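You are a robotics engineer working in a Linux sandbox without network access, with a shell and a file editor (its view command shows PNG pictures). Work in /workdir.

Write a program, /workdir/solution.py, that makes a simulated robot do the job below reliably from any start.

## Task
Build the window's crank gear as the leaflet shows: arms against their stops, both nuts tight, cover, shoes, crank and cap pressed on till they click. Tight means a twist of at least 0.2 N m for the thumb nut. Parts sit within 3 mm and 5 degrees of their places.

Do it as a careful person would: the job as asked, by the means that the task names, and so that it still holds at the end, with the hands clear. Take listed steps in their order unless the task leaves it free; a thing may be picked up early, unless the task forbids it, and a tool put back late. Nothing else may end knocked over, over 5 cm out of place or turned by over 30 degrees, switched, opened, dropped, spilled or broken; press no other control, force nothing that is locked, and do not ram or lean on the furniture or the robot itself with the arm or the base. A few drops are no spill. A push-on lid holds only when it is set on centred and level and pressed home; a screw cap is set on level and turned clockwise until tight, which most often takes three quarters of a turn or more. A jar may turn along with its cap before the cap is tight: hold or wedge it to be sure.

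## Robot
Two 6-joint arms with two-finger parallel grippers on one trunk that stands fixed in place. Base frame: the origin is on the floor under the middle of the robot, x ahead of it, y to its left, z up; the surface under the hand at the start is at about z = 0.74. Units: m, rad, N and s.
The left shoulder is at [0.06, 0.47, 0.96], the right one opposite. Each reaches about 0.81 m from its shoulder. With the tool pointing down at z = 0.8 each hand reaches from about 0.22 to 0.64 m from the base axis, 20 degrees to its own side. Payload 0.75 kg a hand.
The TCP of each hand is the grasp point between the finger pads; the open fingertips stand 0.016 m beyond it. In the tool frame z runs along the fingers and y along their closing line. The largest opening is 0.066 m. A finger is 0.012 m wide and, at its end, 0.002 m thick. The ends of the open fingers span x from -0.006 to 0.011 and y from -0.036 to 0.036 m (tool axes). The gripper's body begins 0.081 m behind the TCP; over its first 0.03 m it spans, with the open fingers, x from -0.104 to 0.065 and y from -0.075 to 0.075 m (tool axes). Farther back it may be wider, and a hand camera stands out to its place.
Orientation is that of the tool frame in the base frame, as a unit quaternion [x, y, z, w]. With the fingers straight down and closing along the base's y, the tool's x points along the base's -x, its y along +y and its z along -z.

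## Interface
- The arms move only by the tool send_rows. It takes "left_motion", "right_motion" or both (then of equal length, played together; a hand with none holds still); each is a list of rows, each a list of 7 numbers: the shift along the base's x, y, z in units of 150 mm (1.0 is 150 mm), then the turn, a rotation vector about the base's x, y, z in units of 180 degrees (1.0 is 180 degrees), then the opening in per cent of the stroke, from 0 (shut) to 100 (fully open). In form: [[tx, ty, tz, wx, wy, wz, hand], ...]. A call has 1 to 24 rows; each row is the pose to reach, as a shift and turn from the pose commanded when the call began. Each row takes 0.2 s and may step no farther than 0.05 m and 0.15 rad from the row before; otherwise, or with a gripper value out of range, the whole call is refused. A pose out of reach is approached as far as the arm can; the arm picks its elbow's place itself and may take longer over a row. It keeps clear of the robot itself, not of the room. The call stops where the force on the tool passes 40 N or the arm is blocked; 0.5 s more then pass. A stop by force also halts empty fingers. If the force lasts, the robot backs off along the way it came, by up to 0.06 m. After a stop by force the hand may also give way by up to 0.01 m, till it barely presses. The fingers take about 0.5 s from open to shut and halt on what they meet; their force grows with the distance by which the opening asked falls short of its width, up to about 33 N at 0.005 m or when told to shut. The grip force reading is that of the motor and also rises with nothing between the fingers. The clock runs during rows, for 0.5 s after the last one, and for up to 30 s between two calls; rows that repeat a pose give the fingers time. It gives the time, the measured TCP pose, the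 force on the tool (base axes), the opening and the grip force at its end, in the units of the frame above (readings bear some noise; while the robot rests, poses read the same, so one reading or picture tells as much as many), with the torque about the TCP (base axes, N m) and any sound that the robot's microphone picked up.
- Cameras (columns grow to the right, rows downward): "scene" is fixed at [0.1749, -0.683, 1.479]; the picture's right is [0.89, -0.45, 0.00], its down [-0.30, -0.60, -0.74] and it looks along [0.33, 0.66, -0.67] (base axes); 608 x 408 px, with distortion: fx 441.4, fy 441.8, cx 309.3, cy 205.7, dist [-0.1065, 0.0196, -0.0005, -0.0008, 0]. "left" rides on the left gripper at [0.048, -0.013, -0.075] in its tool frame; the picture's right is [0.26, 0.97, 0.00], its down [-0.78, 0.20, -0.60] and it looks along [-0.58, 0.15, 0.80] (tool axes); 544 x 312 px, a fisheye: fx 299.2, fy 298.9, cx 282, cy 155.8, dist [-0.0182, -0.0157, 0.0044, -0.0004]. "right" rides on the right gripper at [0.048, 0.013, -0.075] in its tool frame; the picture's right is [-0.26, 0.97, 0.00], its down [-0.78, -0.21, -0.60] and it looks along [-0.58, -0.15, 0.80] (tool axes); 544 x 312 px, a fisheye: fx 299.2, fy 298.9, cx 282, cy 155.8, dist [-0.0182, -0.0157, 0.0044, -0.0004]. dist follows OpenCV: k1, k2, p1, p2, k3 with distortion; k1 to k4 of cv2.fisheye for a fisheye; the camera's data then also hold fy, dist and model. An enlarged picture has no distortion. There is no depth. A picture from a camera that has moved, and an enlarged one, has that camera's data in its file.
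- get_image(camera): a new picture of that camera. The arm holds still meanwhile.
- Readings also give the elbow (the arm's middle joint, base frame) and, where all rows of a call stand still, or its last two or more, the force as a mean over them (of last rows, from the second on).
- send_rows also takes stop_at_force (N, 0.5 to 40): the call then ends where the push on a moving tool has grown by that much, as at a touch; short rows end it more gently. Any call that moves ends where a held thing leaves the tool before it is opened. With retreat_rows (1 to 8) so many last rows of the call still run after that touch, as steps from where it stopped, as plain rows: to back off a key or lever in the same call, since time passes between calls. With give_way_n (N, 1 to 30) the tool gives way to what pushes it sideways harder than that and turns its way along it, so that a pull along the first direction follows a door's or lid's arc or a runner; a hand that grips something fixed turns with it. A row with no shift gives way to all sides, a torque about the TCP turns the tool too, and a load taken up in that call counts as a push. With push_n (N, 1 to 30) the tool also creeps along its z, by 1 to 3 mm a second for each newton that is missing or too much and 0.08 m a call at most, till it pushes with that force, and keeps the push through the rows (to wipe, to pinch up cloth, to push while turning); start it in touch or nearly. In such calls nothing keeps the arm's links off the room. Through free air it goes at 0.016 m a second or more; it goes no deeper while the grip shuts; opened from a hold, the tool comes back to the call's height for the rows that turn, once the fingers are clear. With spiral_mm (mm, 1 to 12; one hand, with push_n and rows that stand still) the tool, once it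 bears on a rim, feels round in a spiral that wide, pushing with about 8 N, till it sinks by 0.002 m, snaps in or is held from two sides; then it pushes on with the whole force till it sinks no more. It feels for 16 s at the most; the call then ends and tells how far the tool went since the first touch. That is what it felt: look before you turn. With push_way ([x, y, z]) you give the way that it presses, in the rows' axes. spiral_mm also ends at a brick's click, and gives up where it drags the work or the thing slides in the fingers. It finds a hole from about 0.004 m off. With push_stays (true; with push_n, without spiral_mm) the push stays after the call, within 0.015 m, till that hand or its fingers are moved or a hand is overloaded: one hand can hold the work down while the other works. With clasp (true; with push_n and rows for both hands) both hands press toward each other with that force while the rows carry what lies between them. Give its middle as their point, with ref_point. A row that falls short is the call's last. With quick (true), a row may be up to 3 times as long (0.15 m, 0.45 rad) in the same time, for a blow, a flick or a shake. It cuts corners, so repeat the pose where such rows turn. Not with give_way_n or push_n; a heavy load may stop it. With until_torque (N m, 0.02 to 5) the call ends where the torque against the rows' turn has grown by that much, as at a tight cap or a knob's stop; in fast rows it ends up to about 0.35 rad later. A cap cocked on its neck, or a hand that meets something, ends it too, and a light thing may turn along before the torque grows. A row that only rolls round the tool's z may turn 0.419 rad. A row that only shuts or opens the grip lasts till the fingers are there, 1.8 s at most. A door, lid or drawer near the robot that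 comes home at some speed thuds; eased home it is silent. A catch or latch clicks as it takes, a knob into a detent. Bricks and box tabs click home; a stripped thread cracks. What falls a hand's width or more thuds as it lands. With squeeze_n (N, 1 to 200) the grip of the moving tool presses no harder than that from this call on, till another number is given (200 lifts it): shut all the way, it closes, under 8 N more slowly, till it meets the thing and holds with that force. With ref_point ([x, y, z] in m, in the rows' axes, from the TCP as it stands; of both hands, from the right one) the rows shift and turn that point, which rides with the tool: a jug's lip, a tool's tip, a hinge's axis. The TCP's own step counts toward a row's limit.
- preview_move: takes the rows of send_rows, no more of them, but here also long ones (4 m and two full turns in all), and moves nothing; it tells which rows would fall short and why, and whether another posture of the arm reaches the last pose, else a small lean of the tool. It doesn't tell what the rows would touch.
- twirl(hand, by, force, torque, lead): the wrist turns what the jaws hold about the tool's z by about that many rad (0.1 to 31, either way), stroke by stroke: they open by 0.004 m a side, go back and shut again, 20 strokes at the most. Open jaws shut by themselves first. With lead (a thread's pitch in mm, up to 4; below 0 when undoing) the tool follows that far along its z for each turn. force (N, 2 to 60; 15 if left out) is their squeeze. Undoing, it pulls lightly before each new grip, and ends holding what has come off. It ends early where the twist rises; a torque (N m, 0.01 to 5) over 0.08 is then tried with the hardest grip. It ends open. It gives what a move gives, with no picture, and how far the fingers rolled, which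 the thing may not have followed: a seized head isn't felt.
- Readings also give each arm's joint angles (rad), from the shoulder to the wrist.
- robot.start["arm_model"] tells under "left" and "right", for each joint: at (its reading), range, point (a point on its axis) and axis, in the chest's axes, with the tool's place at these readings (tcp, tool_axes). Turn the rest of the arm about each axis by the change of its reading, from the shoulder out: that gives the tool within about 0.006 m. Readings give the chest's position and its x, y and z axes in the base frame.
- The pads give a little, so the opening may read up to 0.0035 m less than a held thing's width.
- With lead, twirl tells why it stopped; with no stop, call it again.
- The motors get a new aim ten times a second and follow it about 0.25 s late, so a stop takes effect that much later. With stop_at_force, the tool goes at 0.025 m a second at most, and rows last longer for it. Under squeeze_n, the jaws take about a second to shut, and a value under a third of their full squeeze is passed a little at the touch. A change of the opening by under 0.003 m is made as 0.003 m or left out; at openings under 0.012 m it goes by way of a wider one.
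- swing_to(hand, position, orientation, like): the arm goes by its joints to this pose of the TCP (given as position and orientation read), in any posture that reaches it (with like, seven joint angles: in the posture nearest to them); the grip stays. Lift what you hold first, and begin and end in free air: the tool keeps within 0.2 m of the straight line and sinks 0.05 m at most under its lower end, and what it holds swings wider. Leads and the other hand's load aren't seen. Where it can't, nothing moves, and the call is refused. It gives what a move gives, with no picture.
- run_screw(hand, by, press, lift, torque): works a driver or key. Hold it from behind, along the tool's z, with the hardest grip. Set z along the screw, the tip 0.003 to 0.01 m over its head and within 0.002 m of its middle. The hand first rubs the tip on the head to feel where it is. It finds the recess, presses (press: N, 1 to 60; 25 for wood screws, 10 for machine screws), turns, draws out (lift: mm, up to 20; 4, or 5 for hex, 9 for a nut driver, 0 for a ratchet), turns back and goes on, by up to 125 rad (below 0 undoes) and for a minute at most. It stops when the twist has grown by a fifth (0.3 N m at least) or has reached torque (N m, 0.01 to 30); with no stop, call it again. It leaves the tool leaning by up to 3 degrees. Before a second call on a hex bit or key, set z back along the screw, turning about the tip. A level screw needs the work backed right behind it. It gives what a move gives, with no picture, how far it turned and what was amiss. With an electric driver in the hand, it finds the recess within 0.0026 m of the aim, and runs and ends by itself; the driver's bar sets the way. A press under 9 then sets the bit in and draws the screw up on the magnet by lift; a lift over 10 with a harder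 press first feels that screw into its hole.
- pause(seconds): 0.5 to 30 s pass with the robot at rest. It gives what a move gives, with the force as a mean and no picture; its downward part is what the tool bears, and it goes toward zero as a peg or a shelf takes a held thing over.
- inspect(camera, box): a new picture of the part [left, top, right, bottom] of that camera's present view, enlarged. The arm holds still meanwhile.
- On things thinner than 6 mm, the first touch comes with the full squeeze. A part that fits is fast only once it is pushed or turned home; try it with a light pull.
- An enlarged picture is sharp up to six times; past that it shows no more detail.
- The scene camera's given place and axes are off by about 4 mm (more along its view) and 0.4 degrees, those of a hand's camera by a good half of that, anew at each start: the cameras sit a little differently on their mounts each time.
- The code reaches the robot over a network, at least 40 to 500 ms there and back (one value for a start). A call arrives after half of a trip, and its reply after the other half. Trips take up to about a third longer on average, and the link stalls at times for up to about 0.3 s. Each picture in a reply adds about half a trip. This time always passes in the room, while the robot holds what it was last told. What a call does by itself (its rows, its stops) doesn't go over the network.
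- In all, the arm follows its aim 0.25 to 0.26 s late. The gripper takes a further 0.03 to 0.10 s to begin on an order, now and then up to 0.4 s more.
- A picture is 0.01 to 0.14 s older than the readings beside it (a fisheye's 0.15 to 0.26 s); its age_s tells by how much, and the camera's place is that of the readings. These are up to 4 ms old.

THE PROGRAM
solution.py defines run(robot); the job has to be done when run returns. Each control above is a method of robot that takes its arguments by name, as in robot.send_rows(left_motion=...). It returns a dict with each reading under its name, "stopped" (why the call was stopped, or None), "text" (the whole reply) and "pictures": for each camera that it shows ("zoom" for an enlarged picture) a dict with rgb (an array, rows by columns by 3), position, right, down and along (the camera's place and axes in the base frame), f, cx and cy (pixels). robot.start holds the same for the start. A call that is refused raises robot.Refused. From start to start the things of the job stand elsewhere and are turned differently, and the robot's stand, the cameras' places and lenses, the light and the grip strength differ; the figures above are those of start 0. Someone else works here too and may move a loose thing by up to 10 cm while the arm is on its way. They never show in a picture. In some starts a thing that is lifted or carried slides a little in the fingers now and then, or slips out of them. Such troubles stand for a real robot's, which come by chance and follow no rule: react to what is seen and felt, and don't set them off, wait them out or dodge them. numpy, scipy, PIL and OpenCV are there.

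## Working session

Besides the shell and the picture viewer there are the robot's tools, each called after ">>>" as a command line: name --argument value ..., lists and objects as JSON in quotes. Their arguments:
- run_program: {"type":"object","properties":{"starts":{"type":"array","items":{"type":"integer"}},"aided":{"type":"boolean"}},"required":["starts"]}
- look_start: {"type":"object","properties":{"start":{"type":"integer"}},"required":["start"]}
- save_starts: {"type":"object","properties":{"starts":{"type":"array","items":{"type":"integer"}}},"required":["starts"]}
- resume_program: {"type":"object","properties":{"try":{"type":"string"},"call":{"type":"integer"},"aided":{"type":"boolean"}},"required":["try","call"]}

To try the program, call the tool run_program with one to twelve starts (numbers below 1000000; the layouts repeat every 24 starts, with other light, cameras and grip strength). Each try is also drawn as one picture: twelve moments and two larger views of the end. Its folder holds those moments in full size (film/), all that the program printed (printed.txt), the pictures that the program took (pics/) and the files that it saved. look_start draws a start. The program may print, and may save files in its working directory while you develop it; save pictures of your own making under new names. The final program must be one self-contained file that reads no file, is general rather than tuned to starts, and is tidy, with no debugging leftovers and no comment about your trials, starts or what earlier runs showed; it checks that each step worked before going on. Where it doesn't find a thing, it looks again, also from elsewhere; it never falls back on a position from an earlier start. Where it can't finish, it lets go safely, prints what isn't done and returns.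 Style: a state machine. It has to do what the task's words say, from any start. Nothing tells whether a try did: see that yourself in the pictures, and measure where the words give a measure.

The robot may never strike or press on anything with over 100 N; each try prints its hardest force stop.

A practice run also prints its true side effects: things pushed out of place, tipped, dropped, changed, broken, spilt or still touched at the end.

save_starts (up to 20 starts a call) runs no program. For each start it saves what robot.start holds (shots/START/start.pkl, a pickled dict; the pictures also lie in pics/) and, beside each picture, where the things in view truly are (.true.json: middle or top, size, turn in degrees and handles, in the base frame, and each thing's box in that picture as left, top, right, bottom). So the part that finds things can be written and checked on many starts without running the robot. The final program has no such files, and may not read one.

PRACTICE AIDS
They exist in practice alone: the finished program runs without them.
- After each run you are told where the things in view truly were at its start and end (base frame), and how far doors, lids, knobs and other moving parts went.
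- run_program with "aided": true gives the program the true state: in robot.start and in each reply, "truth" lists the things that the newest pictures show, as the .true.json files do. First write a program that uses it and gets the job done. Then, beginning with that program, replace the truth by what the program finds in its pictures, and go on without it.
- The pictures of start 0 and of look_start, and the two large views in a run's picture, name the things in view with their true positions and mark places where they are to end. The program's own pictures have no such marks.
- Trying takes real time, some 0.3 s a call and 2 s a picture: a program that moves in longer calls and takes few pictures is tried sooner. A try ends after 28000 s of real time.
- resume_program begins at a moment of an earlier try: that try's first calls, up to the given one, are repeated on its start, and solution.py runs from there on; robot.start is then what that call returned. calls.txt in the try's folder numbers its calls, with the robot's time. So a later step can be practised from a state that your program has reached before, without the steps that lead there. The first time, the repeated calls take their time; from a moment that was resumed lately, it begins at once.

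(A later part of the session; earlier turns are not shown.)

```bash
cd /workdir && ls -la src dev && wc -l src/*
```

```text
dev:
total 300
drwxr-xr-x 3 agent agent   4096 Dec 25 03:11 .
drwxr-xr-x 8 agent agent   4096 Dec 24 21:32 ..
-rw-r--r-- 1 agent agent    108 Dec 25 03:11 a_tmp.py
-rw-r--r-- 1 agent agent   1813 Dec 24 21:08 base0.py
-rw-r--r-- 1 agent agent   1682 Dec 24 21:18 base1.py
-rw-r--r-- 1 agent agent   1429 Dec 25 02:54 brief.py
-rw-r--r-- 1 agent agent   1802 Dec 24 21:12 cam0.py
-rw-r--r-- 1 agent agent    675 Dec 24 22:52 close.py
-rw-r--r-- 1 agent agent  15640 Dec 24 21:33 dims.pkl
-rw-r--r-- 1 agent agent   3776 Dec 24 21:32 dims.py
-rw-r--r-- 1 agent agent    204 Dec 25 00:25 ed.py
-rw-r--r-- 1 agent agent   1870 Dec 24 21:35 errfit.py
-rw-r--r-- 1 agent agent   2774 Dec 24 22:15 fingerfit.py
-rw-r--r-- 1 agent agent   5522 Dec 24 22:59 fit2.py
-rw-r--r-- 1 agent agent   2893 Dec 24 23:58 fit3.py
-rw-r--r-- 1 agent agent   2178 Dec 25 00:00 fit4.py
-rw-r--r-- 1 agent agent   4817 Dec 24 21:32 fitdims.py
-rw-r--r-- 1 agent agent 149525 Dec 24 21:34 handcal.pkl
-rw-r--r-- 1 agent agent   2056 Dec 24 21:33 handcal.py
-rw-r--r-- 1 agent agent   1982 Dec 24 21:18 kin0.py
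-rw-r--r-- 1 agent agent   1626 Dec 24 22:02 lib.py
-rw-r--r-- 1 agent agent    535 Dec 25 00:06 mk.py
-rw-r--r-- 1 agent agent   2122 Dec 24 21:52 mock.py
-rw-r--r-- 1 agent agent    765 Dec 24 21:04 mont.py
-rw-r--r-- 1 agent agent   4396 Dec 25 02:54 rec.py
-rw-r--r-- 1 agent agent   1850 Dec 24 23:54 run_grasps.py
-rw-r--r-- 1 agent agent   1587 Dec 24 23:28 see.py
drwxr-xr-x 2 agent agent   4096 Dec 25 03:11 src_ctx5
-rw-r--r-- 1 agent agent   1539 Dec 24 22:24 t_cal.py
-rw-r--r-- 1 agent agent    810 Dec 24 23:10 t_route.py
-rw-r--r-- 1 agent agent   1470 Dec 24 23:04 t_survey.py
-rw-r--r-- 1 agent agent   1219 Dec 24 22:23 t_sv2.py
-rw-r--r-- 1 agent agent    926 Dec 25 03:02 topview.py

src:
total 120
drwxr-xr-x 2 agent agent  4096 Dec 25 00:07 .
drwxr-xr-x 8 agent agent  4096 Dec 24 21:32 ..
-rw-r--r-- 1 agent agent  1927 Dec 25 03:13 a_head.py
-rw-r--r-- 1 agent agent  8985 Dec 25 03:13 b_solids.py
-rw-r--r-- 1 agent agent  6835 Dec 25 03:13 c_shapes.py
-rw-r--r-- 1 agent agent  5239 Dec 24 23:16 d_camera.py
-rw-r--r-- 1 agent agent  5066 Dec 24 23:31 e_fit.py
-rw-r--r-- 1 agent agent 14034 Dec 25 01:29 f_arm.py
-rw-r--r-- 1 agent agent  7990 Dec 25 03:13 g_survey.py
-rw-r--r-- 1 agent agent 14032 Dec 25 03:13 h_plan.py
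-rw-r--r-- 1 agent agent  5000 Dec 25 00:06 i_cell.py
-rw-r--r-- 1 agent agent 16545 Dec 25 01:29 j_handling.py
-rw-r--r-- 1 agent agent  4026 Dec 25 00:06 k_job.py
   86 src/a_head.py
  209 src/b_solids.py
  123 src/c_shapes.py
  104 src/d_camera.py
   96 src/e_fit.py
  279 src/f_arm.py
  164 src/g_survey.py
  276 src/h_plan.py
  104 src/i_cell.py
  301 src/j_handling.py
  113 src/k_job.py
 1855 total
```

```bash
cd /workdir && cat src/a_head* src/b_solids* src/c_shapes*
```

```text
"""Builds the window crank gear of the leaflet with two arms."""
import functools
import itertools

import cv2
import numpy as np
from scipy.linalg import block_diag
from scipy.sparse.csgraph import dijkstra
from scipy.spatial import ConvexHull
from scipy.spatial.transform import Rotation

MM = 1e-3
TABLE = 0.74
MAT = 0.7 * MM                          # so much of a thing's foot is hidden in the mat
UP = np.array([0.0, 0.0, 1.0])


# ---------------------------------------------------------------- frames

def rot_x(a):
    c, s = np.cos(a), np.sin(a)
    return np.array([[1, 0, 0], [0, c, -s], [0, s, c]])


def rot_y(a):
    c, s = np.cos(a), np.sin(a)
    return np.array([[c, 0, s], [0, 1, 0], [-s, 0, c]])


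def rot_z(a):
    c, s = np.cos(a), np.sin(a)
    return np.array([[c, -s, 0], [s, c, 0], [0, 0, 1]])


def rot(vector):
    return cv2.Rodrigues(np.asarray(vector, float))[0]


def rotvec(matrix):
    return Rotation.from_matrix(matrix).as_rotvec()


def frame(place=(0, 0, 0), axes=None):
    T = np.eye(4)
    T[:3, 3] = place
    if axes is not None:
        T[:3, :3] = axes
    return T


def inverse(T):
    return frame(-T[:3, :3].T @ T[:3, 3], T[:3, :3].T)


def carry(T, points):
    return np.asarray(points, float) @ T[:3, :3].T + T[:3, 3]


def nudged(T, twist):
    """T shifted by twist[:3] and turned about its own origin by twist[3:], in its parent's axes."""
    return frame(T[:3, 3] + twist[:3], rot(twist[3:]) @ T[:3, :3])


def gap(A, B):
    """The twist that takes B to A."""
    return np.r_[A[:3, 3] - B[:3, 3], rotvec(A[:3, :3] @ B[:3, :3].T)]


def raised(T, height):
    return frame(T[:3, 3] + UP * height, T[:3, :3])


def yaw_of(T):
    return np.arctan2(T[1, 0], T[0, 0])


def wrap(angle, period=2 * np.pi):
    return (angle + period / 2) % period - period / 2


def norm(v):
    return np.linalg.norm(v, axis=-1)


def unit(v):
    return v / (norm(v)[..., None] + 1e-12)


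# ---------------------------------------------------------------- solids

SPACING = 1.37 * MM


def spread(length, least=1):
    count = max(least, int(length / SPACING + 0.5))
    return (np.arange(count) + 0.5) / count


def circle_edge(x, y, z, radius):
    a = 2 * np.pi * spread(2 * np.pi * radius, 16)
    c, s, zero = np.cos(a), np.sin(a), 0 * a
    return np.c_[x + radius * c, y + radius * s, z + zero], np.c_[-s, c, zero]


def line_edge(a, b):
    a, b = np.asarray(a, float), np.asarray(b, float)
    t = spread(norm(b - a))[:, None]
    return a + t * (b - a), unit(b - a) + 0 * t


def corner_angles(outline):
    d = unit(np.roll(outline, -1, 0) - outline)
    return np.arccos(np.clip((d * np.roll(d, 1, 0)).sum(1), -1, 1))


class Profile:
    """Signed distance to a flat outline with round holes, kept as a grid."""

    def __init__(self, outline, holes=()):
        self.outline, self.holes, self.grid = outline, holes, None

    def draw(self):
        self.low = self.outline.min(0) - 6 * MM
        span = self.outline.max(0) + 6 * MM - self.low
        self.cell = max(0.1 * MM, np.sqrt(span.prod() / 3e5))
        mask = np.zeros((span / self.cell).astype(int)[::-1] + 1, np.uint8)
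        cv2.fillPoly(mask, [np.round((self.outline - self.low) / self.cell * 16).astype(np.int32)], 1, shift=4)
        for x, y, r in self.holes:
            centre = np.round((np.array([x, y]) - self.low) / self.cell * 16).astype(int)
            cv2.circle(mask, tuple(map(int, centre)), int(r / self.cell * 16), 0, -1, shift=4)
        outside, inside = (cv2.distanceTransform(m, cv2.DIST_L2, 5) for m in (1 - mask, mask))
        self.grid = (outside - np.maximum(inside - 1, 0)) * self.cell

    def distance(self, u, v):
        if self.grid is None:
            self.draw()
        i, j = (v - self.low[1]) / self.cell, (u - self.low[0]) / self.cell
        ci, cj = np.clip(i, 0, self.grid.shape[0] - 1), np.clip(j, 0, self.grid.shape[1] - 1)
        return self.grid[(ci + 0.5).astype(int), (cj + 0.5).astype(int)] + np.hypot(i - ci, j - cj) * self.cell


class Prism:
    """An anticlockwise outline (mm) with round holes, drawn out along z and chamfered at the top."""

    def __init__(self, outline, z0, z1, holes=(), chamfer=0):
        self.outline, self.chamfer = np.array(outline, float) * MM, chamfer * MM
        self.z0, self.z1, self.holes = z0 * MM, z1 * MM, np.array(holes, float).reshape(-1, 3) * MM
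        self.low, self.high = np.r_[self.outline.min(0), self.z0], np.r_[self.outline.max(0), self.z1]
        self.profile = Profile(self.outline, self.holes)
        edges = []
        for a, b, bend in zip(self.outline, np.roll(self.outline, -1, 0), corner_angles(self.outline)):
            edges += [line_edge([*a, z], [*b, z]) for z in (self.z0, self.z1 - self.chamfer)]
            if chamfer:
                along = self.chamfer * unit(b - a)
                inward = np.array([-along[1], along[0]])
                edges.append(line_edge([*(a + inward + along), self.z1], [*(b + inward - along), self.z1]))
            if bend > 1.2 and z1 - z0 > 3:
                edges.append(line_edge([*a, self.z0], [*a, self.z1 - self.chamfer]))
        edges += [circle_edge(x, y, z, r) for x, y, r in self.holes for z in (self.z0, self.z1)]
        self.creases = [np.vstack(e) for e in zip(*edges)]

    def distance(self, X):
        a = self.profile.distance(X[..., 0], X[..., 1])
        b = np.maximum(self.z0 - X[..., 2], X[..., 2] - self.z1)
        square = np.minimum(np.maximum(a, b), 0) + np.hypot(np.maximum(a, 0), np.maximum(b, 0))
        return np.maximum(square, (a + X[..., 2] - self.z1 + self.chamfer) / np.sqrt(2))

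    def edges(self, eye):
        return self.creases


class Lathe:
    """A section of (radius, z) corners (mm), turned about an upright axis."""

    def __init__(self, section, x=0, y=0):
        self.section, self.centre = np.array(section, float) * MM, np.array([x, y, 0]) * MM
        r, z = self.section.T
        self.low = self.centre + [-r.max(), -r.max(), z.min()]
        self.high = self.centre + [r.max(), r.max(), z.max()]
        self.profile = Profile(np.c_[np.where(r > 0, r, -r.max()), z])
        edges = [circle_edge(*self.centre[:2], b, a)
                 for a, b, bend in zip(r, z, corner_angles(self.section)) if a > 0 and bend > 0.6]
        self.creases = [np.vstack(e) for e in zip(*edges)]

    def distance(self, X):
        return self.profile.distance(np.hypot(X[..., 0] - self.centre[0], X[..., 1] - self.centre[1]), X[..., 2])

    def edges(self, eye):
        """Creases, and the lines along which the walls turn away from the eye."""
        edges, eye = [self.creases], eye - self.centre
        away, bearing = np.hypot(*eye[:2]), np.arctan2(eye[1], eye[0])
        for (r0, z0), (r1, z1) in zip(self.section[:-1], self.section[1:]):
            if z1 - z0 > 0.9 * MM:
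                cosine = (r0 + (r1 - r0) / (z1 - z0) * (eye[2] - z0)) / (away + 1e-9)
                for side in (1, -1) if abs(cosine) < 0.95 else ():
                    a = bearing + side * np.arccos(cosine)
                    out = np.array([np.cos(a), np.sin(a), 0])
                    edges.append(line_edge(self.centre + r0 * out + z0 * UP, self.centre + r1 * out + z1 * UP))
        return [np.vstack(e) for e in zip(*edges)]


class Hull:
    """A convex body that hides things but is not itself looked for."""

    def __init__(self, corners):
        corners = np.array(corners, float)
        self.planes, self.low, self.high = ConvexHull(corners).equations, corners.min(0), corners.max(0)

    def distance(self, X):
        return (X @ self.planes[:, :3].T + self.planes[:, 3]).max(-1)


class Wire:
    """Straight edges (mm) that hide nothing."""

    def __init__(self, lines):
        lines = np.array(lines, float) * MM
        self.low, self.high = lines.min((0, 1)), lines.max((0, 1))
        self.creases = [np.vstack(e) for e in zip(*(line_edge(a, b) for a, b in lines))]

    def distance(self, X):
        return np.ones(X.shape[:-1])

    def edges(self, eye):
        return self.creases


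class Shape:
    def __init__(self, *solids):
        self.solids = solids
        self.low, self.high = np.min([s.low for s in solids], 0), np.max([s.high for s in solids], 0)
        self.middle = (self.low + self.high) / 2
        self.radius = norm(self.high - self.middle)

    def distance(self, X):
        return np.min([s.distance(X) for s in self.solids], 0)

    def cloud(self):
        """Points that fill the shape."""
        ticks = [a + (b - a) * spread((b - a) * 0.8, 2) for a, b in zip(self.low, self.high)]
        grid = np.stack(np.meshgrid(*ticks), -1).reshape(-1, 3)
        return grid[self.distance(grid) < 0]

    def sample(self):
        """Some points along its creases and within it."""
        return np.vstack([thinned(np.vstack([solid.creases[0] for solid in self.solids]), 260), thinned(self.cloud, 100)])

    def edges(self, eye):
        return [np.vstack(e) for e in zip(*(s.edges(eye) for s in self.solids))]

    def hides(self, X, eye):
        """Which of the points X this shape hides from the eye, all in its own frame."""
        way = eye - X
        way[np.abs(way) < 1e-9] = 1e-9
        hidden = np.zeros(len(X), bool)
        for solid in self.solids:
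            a, b = (solid.low - X) / way, (solid.high - X) / way
            near, far = np.maximum(np.minimum(a, b).max(1), 0), np.minimum(np.maximum(a, b).min(1), 1)
            hit = np.flatnonzero((far >= near) & ~hidden)
            if len(hit):
                t = near[hit, None] + (far - near)[hit, None] * np.linspace(0, 1, 20) ** 1.5
                hidden[hit] = solid.distance(X[hit, None] + t[..., None] * way[hit, None]).min(1) < -0.12 * MM
        return hidden


def box(x0, x1, y0, y1):
    return [(x0, y0), (x1, y0), (x1, y1), (x0, y1)]


def chamfered(*corners):
    """A section from corners (radius, z) and (radius, z, chamfer)."""
    section, points = [], np.array([corner[:2] for corner in corners], float)
    for corner, point, *sides in zip(corners, points, np.roll(points, 1, 0), np.roll(points, -1, 0)):
        section += [point + corner[2] * unit(side - point) for side in sides] if corner[2:] else [point]
    return section


def rod(radius, z0, z1, *chamfer):
    return chamfered((0, z0), (radius, z0), (radius, z1, *chamfer), (0, z1))


def tooth(angle, flank):
    """The outline of a gear tooth whose flank is given as (radius, half width) corners."""
    corners = [(r, -w, 0) for r, w in flank] + [(r, w, 0) for r, w in flank[::-1]]
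    return [tuple(c[:2]) for c in np.array(corners) @ rot_z(np.radians(angle)).T]


def arc(radius, first, last, count):
    return [(radius * np.cos(a), radius * np.sin(a)) for a in np.radians(np.linspace(first, last, count))]


def thinned(points, most):
    return points[np.linspace(0, len(points) - 1, min(most, len(points))).astype(int)]


# ---------------------------------------------------------------- the kit (mm, each thing's foot at z = 0)

PIVOT, POST, BORE, STOP = (24.4, 14), (66, -24), (-20.8, -22.7), (122, 2.2)
ARM_PIN, STOPPED = 110.1, 12.5           # the pin at the end of a toothed arm, and its y with the arm at its stop
PLATE_TOP = 22


def jig_shape():
    solids = [Prism(box(-150, 150, -49.1, 50.7), 0, 12),
              Prism(box(-81.8, 81.8, -42, 43.8), 12, PLATE_TOP, [(*BORE, 8.7)])]
    for s in (1, -1):
        solids += [Lathe(rod(3.95, PLATE_TOP, 45.5, 0.8), s * PIVOT[0], PIVOT[1]),
                   Lathe(rod(7.95, PLATE_TOP, 41.2), s * POST[0], POST[1]),
                   Lathe(rod(3.9, 41.2, 58, 0.8), s * POST[0], POST[1]),
                   Prism(box(*sorted([s * 118.1, s * 147.9]), -5.9, 35.7), 12, 23.5),
                   Lathe(rod(2.9, 23.5, 32.9, 0.6), s * STOP[0], STOP[1]),
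                   Lathe(rod(4.05, 12, 12.8), s * 125.1, -29.5)]
    return Shape(*solids)


def arm_shape():
    teeth = [tooth(185.65 + 22.5 * k, [(20.2, 2.25), (24, 1.75), (26.3, 0.78)]) for k in range(-5, 5)]
    edge = [(17, -10.2), (114.5, -7), (118, -5.5), (119.5, -2)]
    return Shape(Prism(sum(teeth, []) + arc(20.3, 290, 420, 14), 0, 8, [(0, 0, 8)]),
                 Prism(edge + [(x, -y) for x, y in edge[::-1]], 0, 4.1),
                 Prism(box(18.3, 85.1, -4, 4), 4.1, 9.2, (), 1.1), Lathe(rod(2.8, 4.1, 13.3, 0.6), ARM_PIN, 0))


def spindle_shape():
    teeth = [tooth(45 * k, [(8.3, 1.55), (12, 1.9), (14.5, 0.7)]) for k in range(8)]
    return Shape(Lathe([(0, 0), (3, 0), (4, 1), (4, 11.3), (0, 11.3)]), Prism(sum(teeth, []), 11.3, 19),
                 Lathe(rod(4.95, 19, 72, 1)))


def plate_shape():
    holes = [(s * x, y, 4.5) for x, y in (PIVOT, POST) for s in (1, -1)] + [(*BORE, 8.25)]
    return Shape(Prism(box(-84.1, 84.1, -41.1, 23.1), 0, 4.8, holes), Prism(box(2.5, 39.4, -21.5, -15.3), 4.8, 16.7))


def crank_shape():
    return Shape(Lathe(rod(12.1, 0, 14.2)), Lathe(rod(4, 14.2, 21, 0.7)),
                 Prism([(9, -7), (66.7, -5.1), (66.7, 5.1), (9, 7)], 0.4, 7.6),
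                 Lathe([(0, 7.6), (3.85, 7.6), (4.15, 11.3), (8.5, 23.6), (7.8, 26.8), (5.7, 29.5), (0, 30.5)], 60.3, 0))


def turned(*corners):
    return Shape(Lathe(chamfered(*corners)))


class Kind:
    """A sort of part. It looks the same again after a turn by its period (0: after any turn).

    Its rests are the ways in which it can lie: upright first, then tipped by (pitch, roll, spin) in degrees."""

    def __init__(self, name, shape, colour, count=1, period=0.0, tipped=()):
        self.name, self.shape, self.colour, self.count, self.period = name, shape, np.array(colour), count, period
        ways = Rotation.from_euler("YXZ", [(0, 0, 0), *tipped], degrees=True).as_matrix()
        self.rests = [frame(-UP * (shape.sample @ axes[2]).min(), axes) for axes in ways]
        self.turns = np.array([frame(axes=rot_z(a)) for a in np.arange(0, WHOLE - 1e-3, period or WHOLE / 48)])

    def period_at(self, pose):
        """The turn about the upright after which it looks the same at this pose."""
        return self.period if abs(pose[2, 2]) > 0.95 else WHOLE


WHOLE = 2 * np.pi
SIDEWAYS, HEADLONG = (90, 0, 0), (180, 0, 0)
JIG = Kind("jig", jig_shape(), (150, 130, 110), period=WHOLE)
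BEARING = Kind("bearing", turned((4.4, 0), (8, 0, 0.5), (8, 12, 0.45), (4.4, 12, 0.9)), (85, 50, 24), tipped=[SIDEWAYS])
BUSHING = Kind("bushing", turned((4.45, 0), (10.8, 0), (10.8, 2), (7.5, 2), (7.5, 17.5, 0.4), (4.45, 17.5)),
               (135, 132, 118), 2, tipped=[(102, 0, 0), HEADLONG])
LEVER = Kind("toothed arm", arm_shape(), (120, 120, 120), 2, WHOLE)
RING = Kind("spacer ring", turned((8.1, 0), (13, 0, 0.45), (13, 8, 0.45), (8.1, 8, 0.4)), (45, 45, 45), 2,
            tipped=[SIDEWAYS])
SPINDLE = Kind("spindle", spindle_shape(), (62, 64, 58), period=WHOLE / 8, tipped=[(99.5, 0, 22.5)])
PLATE = Kind("top plate", plate_shape(), (145, 146, 146), period=WHOLE)
NUT = Kind("thumb nut", turned((4.5, 0), (8, 0), (8, 4.2), (12.45, 4.2), (12.45, 14), (4.5, 14)), (140, 108, 32), 2,
           tipped=[SIDEWAYS, HEADLONG])
COLLAR = Kind("collar", turned((5.4, 0), (7.75, 0, 0.9), (7.75, 5.3), (11.85, 5.3), (11.85, 13.9), (5.4, 13.9)),
              (135, 54, 45), tipped=[SIDEWAYS, HEADLONG])
SHOE = Kind("shoe", turned((0, 9.5), (3.3, 9.5), (3.3, 0), (9, 0), (9, 13, 1), (0, 13)), (59, 97, 143), 2,
            tipped=[SIDEWAYS, HEADLONG])
COVER = Kind("cover", Shape(Prism(box(-83.9, 83.9, -40.9, 18.1), 0, 24, [(*BORE, 6.3)])), (180, 184, 180), period=WHOLE)
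CRANK = Kind("crank", crank_shape(), (140, 143, 140), period=WHOLE, tipped=[(5.3, 85.5, 0), (5.3, -85.5, 0)])
CAP = Kind("cap", turned((0, 8), (4.5, 8), (4.5, 0), (11, 0), (11, 9.9), (6.5, 11.7), (0, 12.5)), (88, 90, 98),
           tipped=[SIDEWAYS, HEADLONG])
KINDS = [COVER, PLATE, LEVER, CRANK, SPINDLE, NUT, COLLAR, RING, CAP, BUSHING, SHOE, BEARING]
SNAPS = (COVER, SHOE, CRANK, CAP)


def finger_shape(opening):
    """Both fingers and their carriage in the tool's frame."""
    corners = np.array([(-1.6, -0.4, 16.5), (10.6, -0.4, 16.5), (-1.6, 2.5, 16.5), (10.6, 2.5, 16.5), (-28, 6.8, -56),
                        (33, 6.8, -56), (-25, 22, -42), (30, 22, -42), (-30, 22, -76), (33, 22, -76)]) * MM
    return Shape(*(Hull((corners + [0, opening / 2, 0]) * [1, s, 1]) for s in (1, -1)))


def finger_edges(opening):
    """The edges of the fingers' inner faces that the hand's camera sees against the table."""
    y = 496.5 * opening - 0.1
    return Shape(Wire([[(x0, s * (y + y0), z0), (x1, s * (y + y1), z1)] for s in (1, -1) for x0, y0, z0, x1, y1, z1
                       in [(-1.63, 0.15, 14.5, -15.93, 4.18, -25), (-0.1, 0, 16, 4.5, 0, 16)]]))


@functools.cache
def hand_points(opening):
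    """Points on the fingers and on the body of the hand, in the tool's frame."""
    points = []
    for z in (16.5, 14, 11, 7, 2, -4, -11, -19, -28, -38, -48, -58):
        back, front, thick = (np.interp(z, [-56, -42, 2.5, 16.5], sizes)
                              for sizes in ([-28, -23, -6.3, -1.4], [33, 28, 11.5, 10.3], [22, 22, 3.4, 2.3]))
        for x, y, side in itertools.product(np.linspace(back, front, 3 + int((front - back) / 8)), (0, thick), (1, -1)):
            points.append((x, side * (opening / 2 / MM + y), z))
    for low, high in [((-22, -78, -100), (22, 78, -76)), ((37, -24, -102), (65, 24, -75)), ((-132, -26, -150), (-68, 26, -92))]:
        grid = np.stack(np.meshgrid(*(np.linspace(a, b, 2 + int((b - a) / 11)) for a, b in zip(low, high))), -1)
        points += [p for p in grid.reshape(-1, 3) if p[2] == high[2] or p[0] in (low[0], high[0])]
    return np.array(points) * MM


HAND_CORNERS = hand_points(0.066)[ConvexHull(hand_points(0.066)).vertices]
FINGER_POINTS = int((hand_points(0)[:, 2] > -0.06).sum())
```

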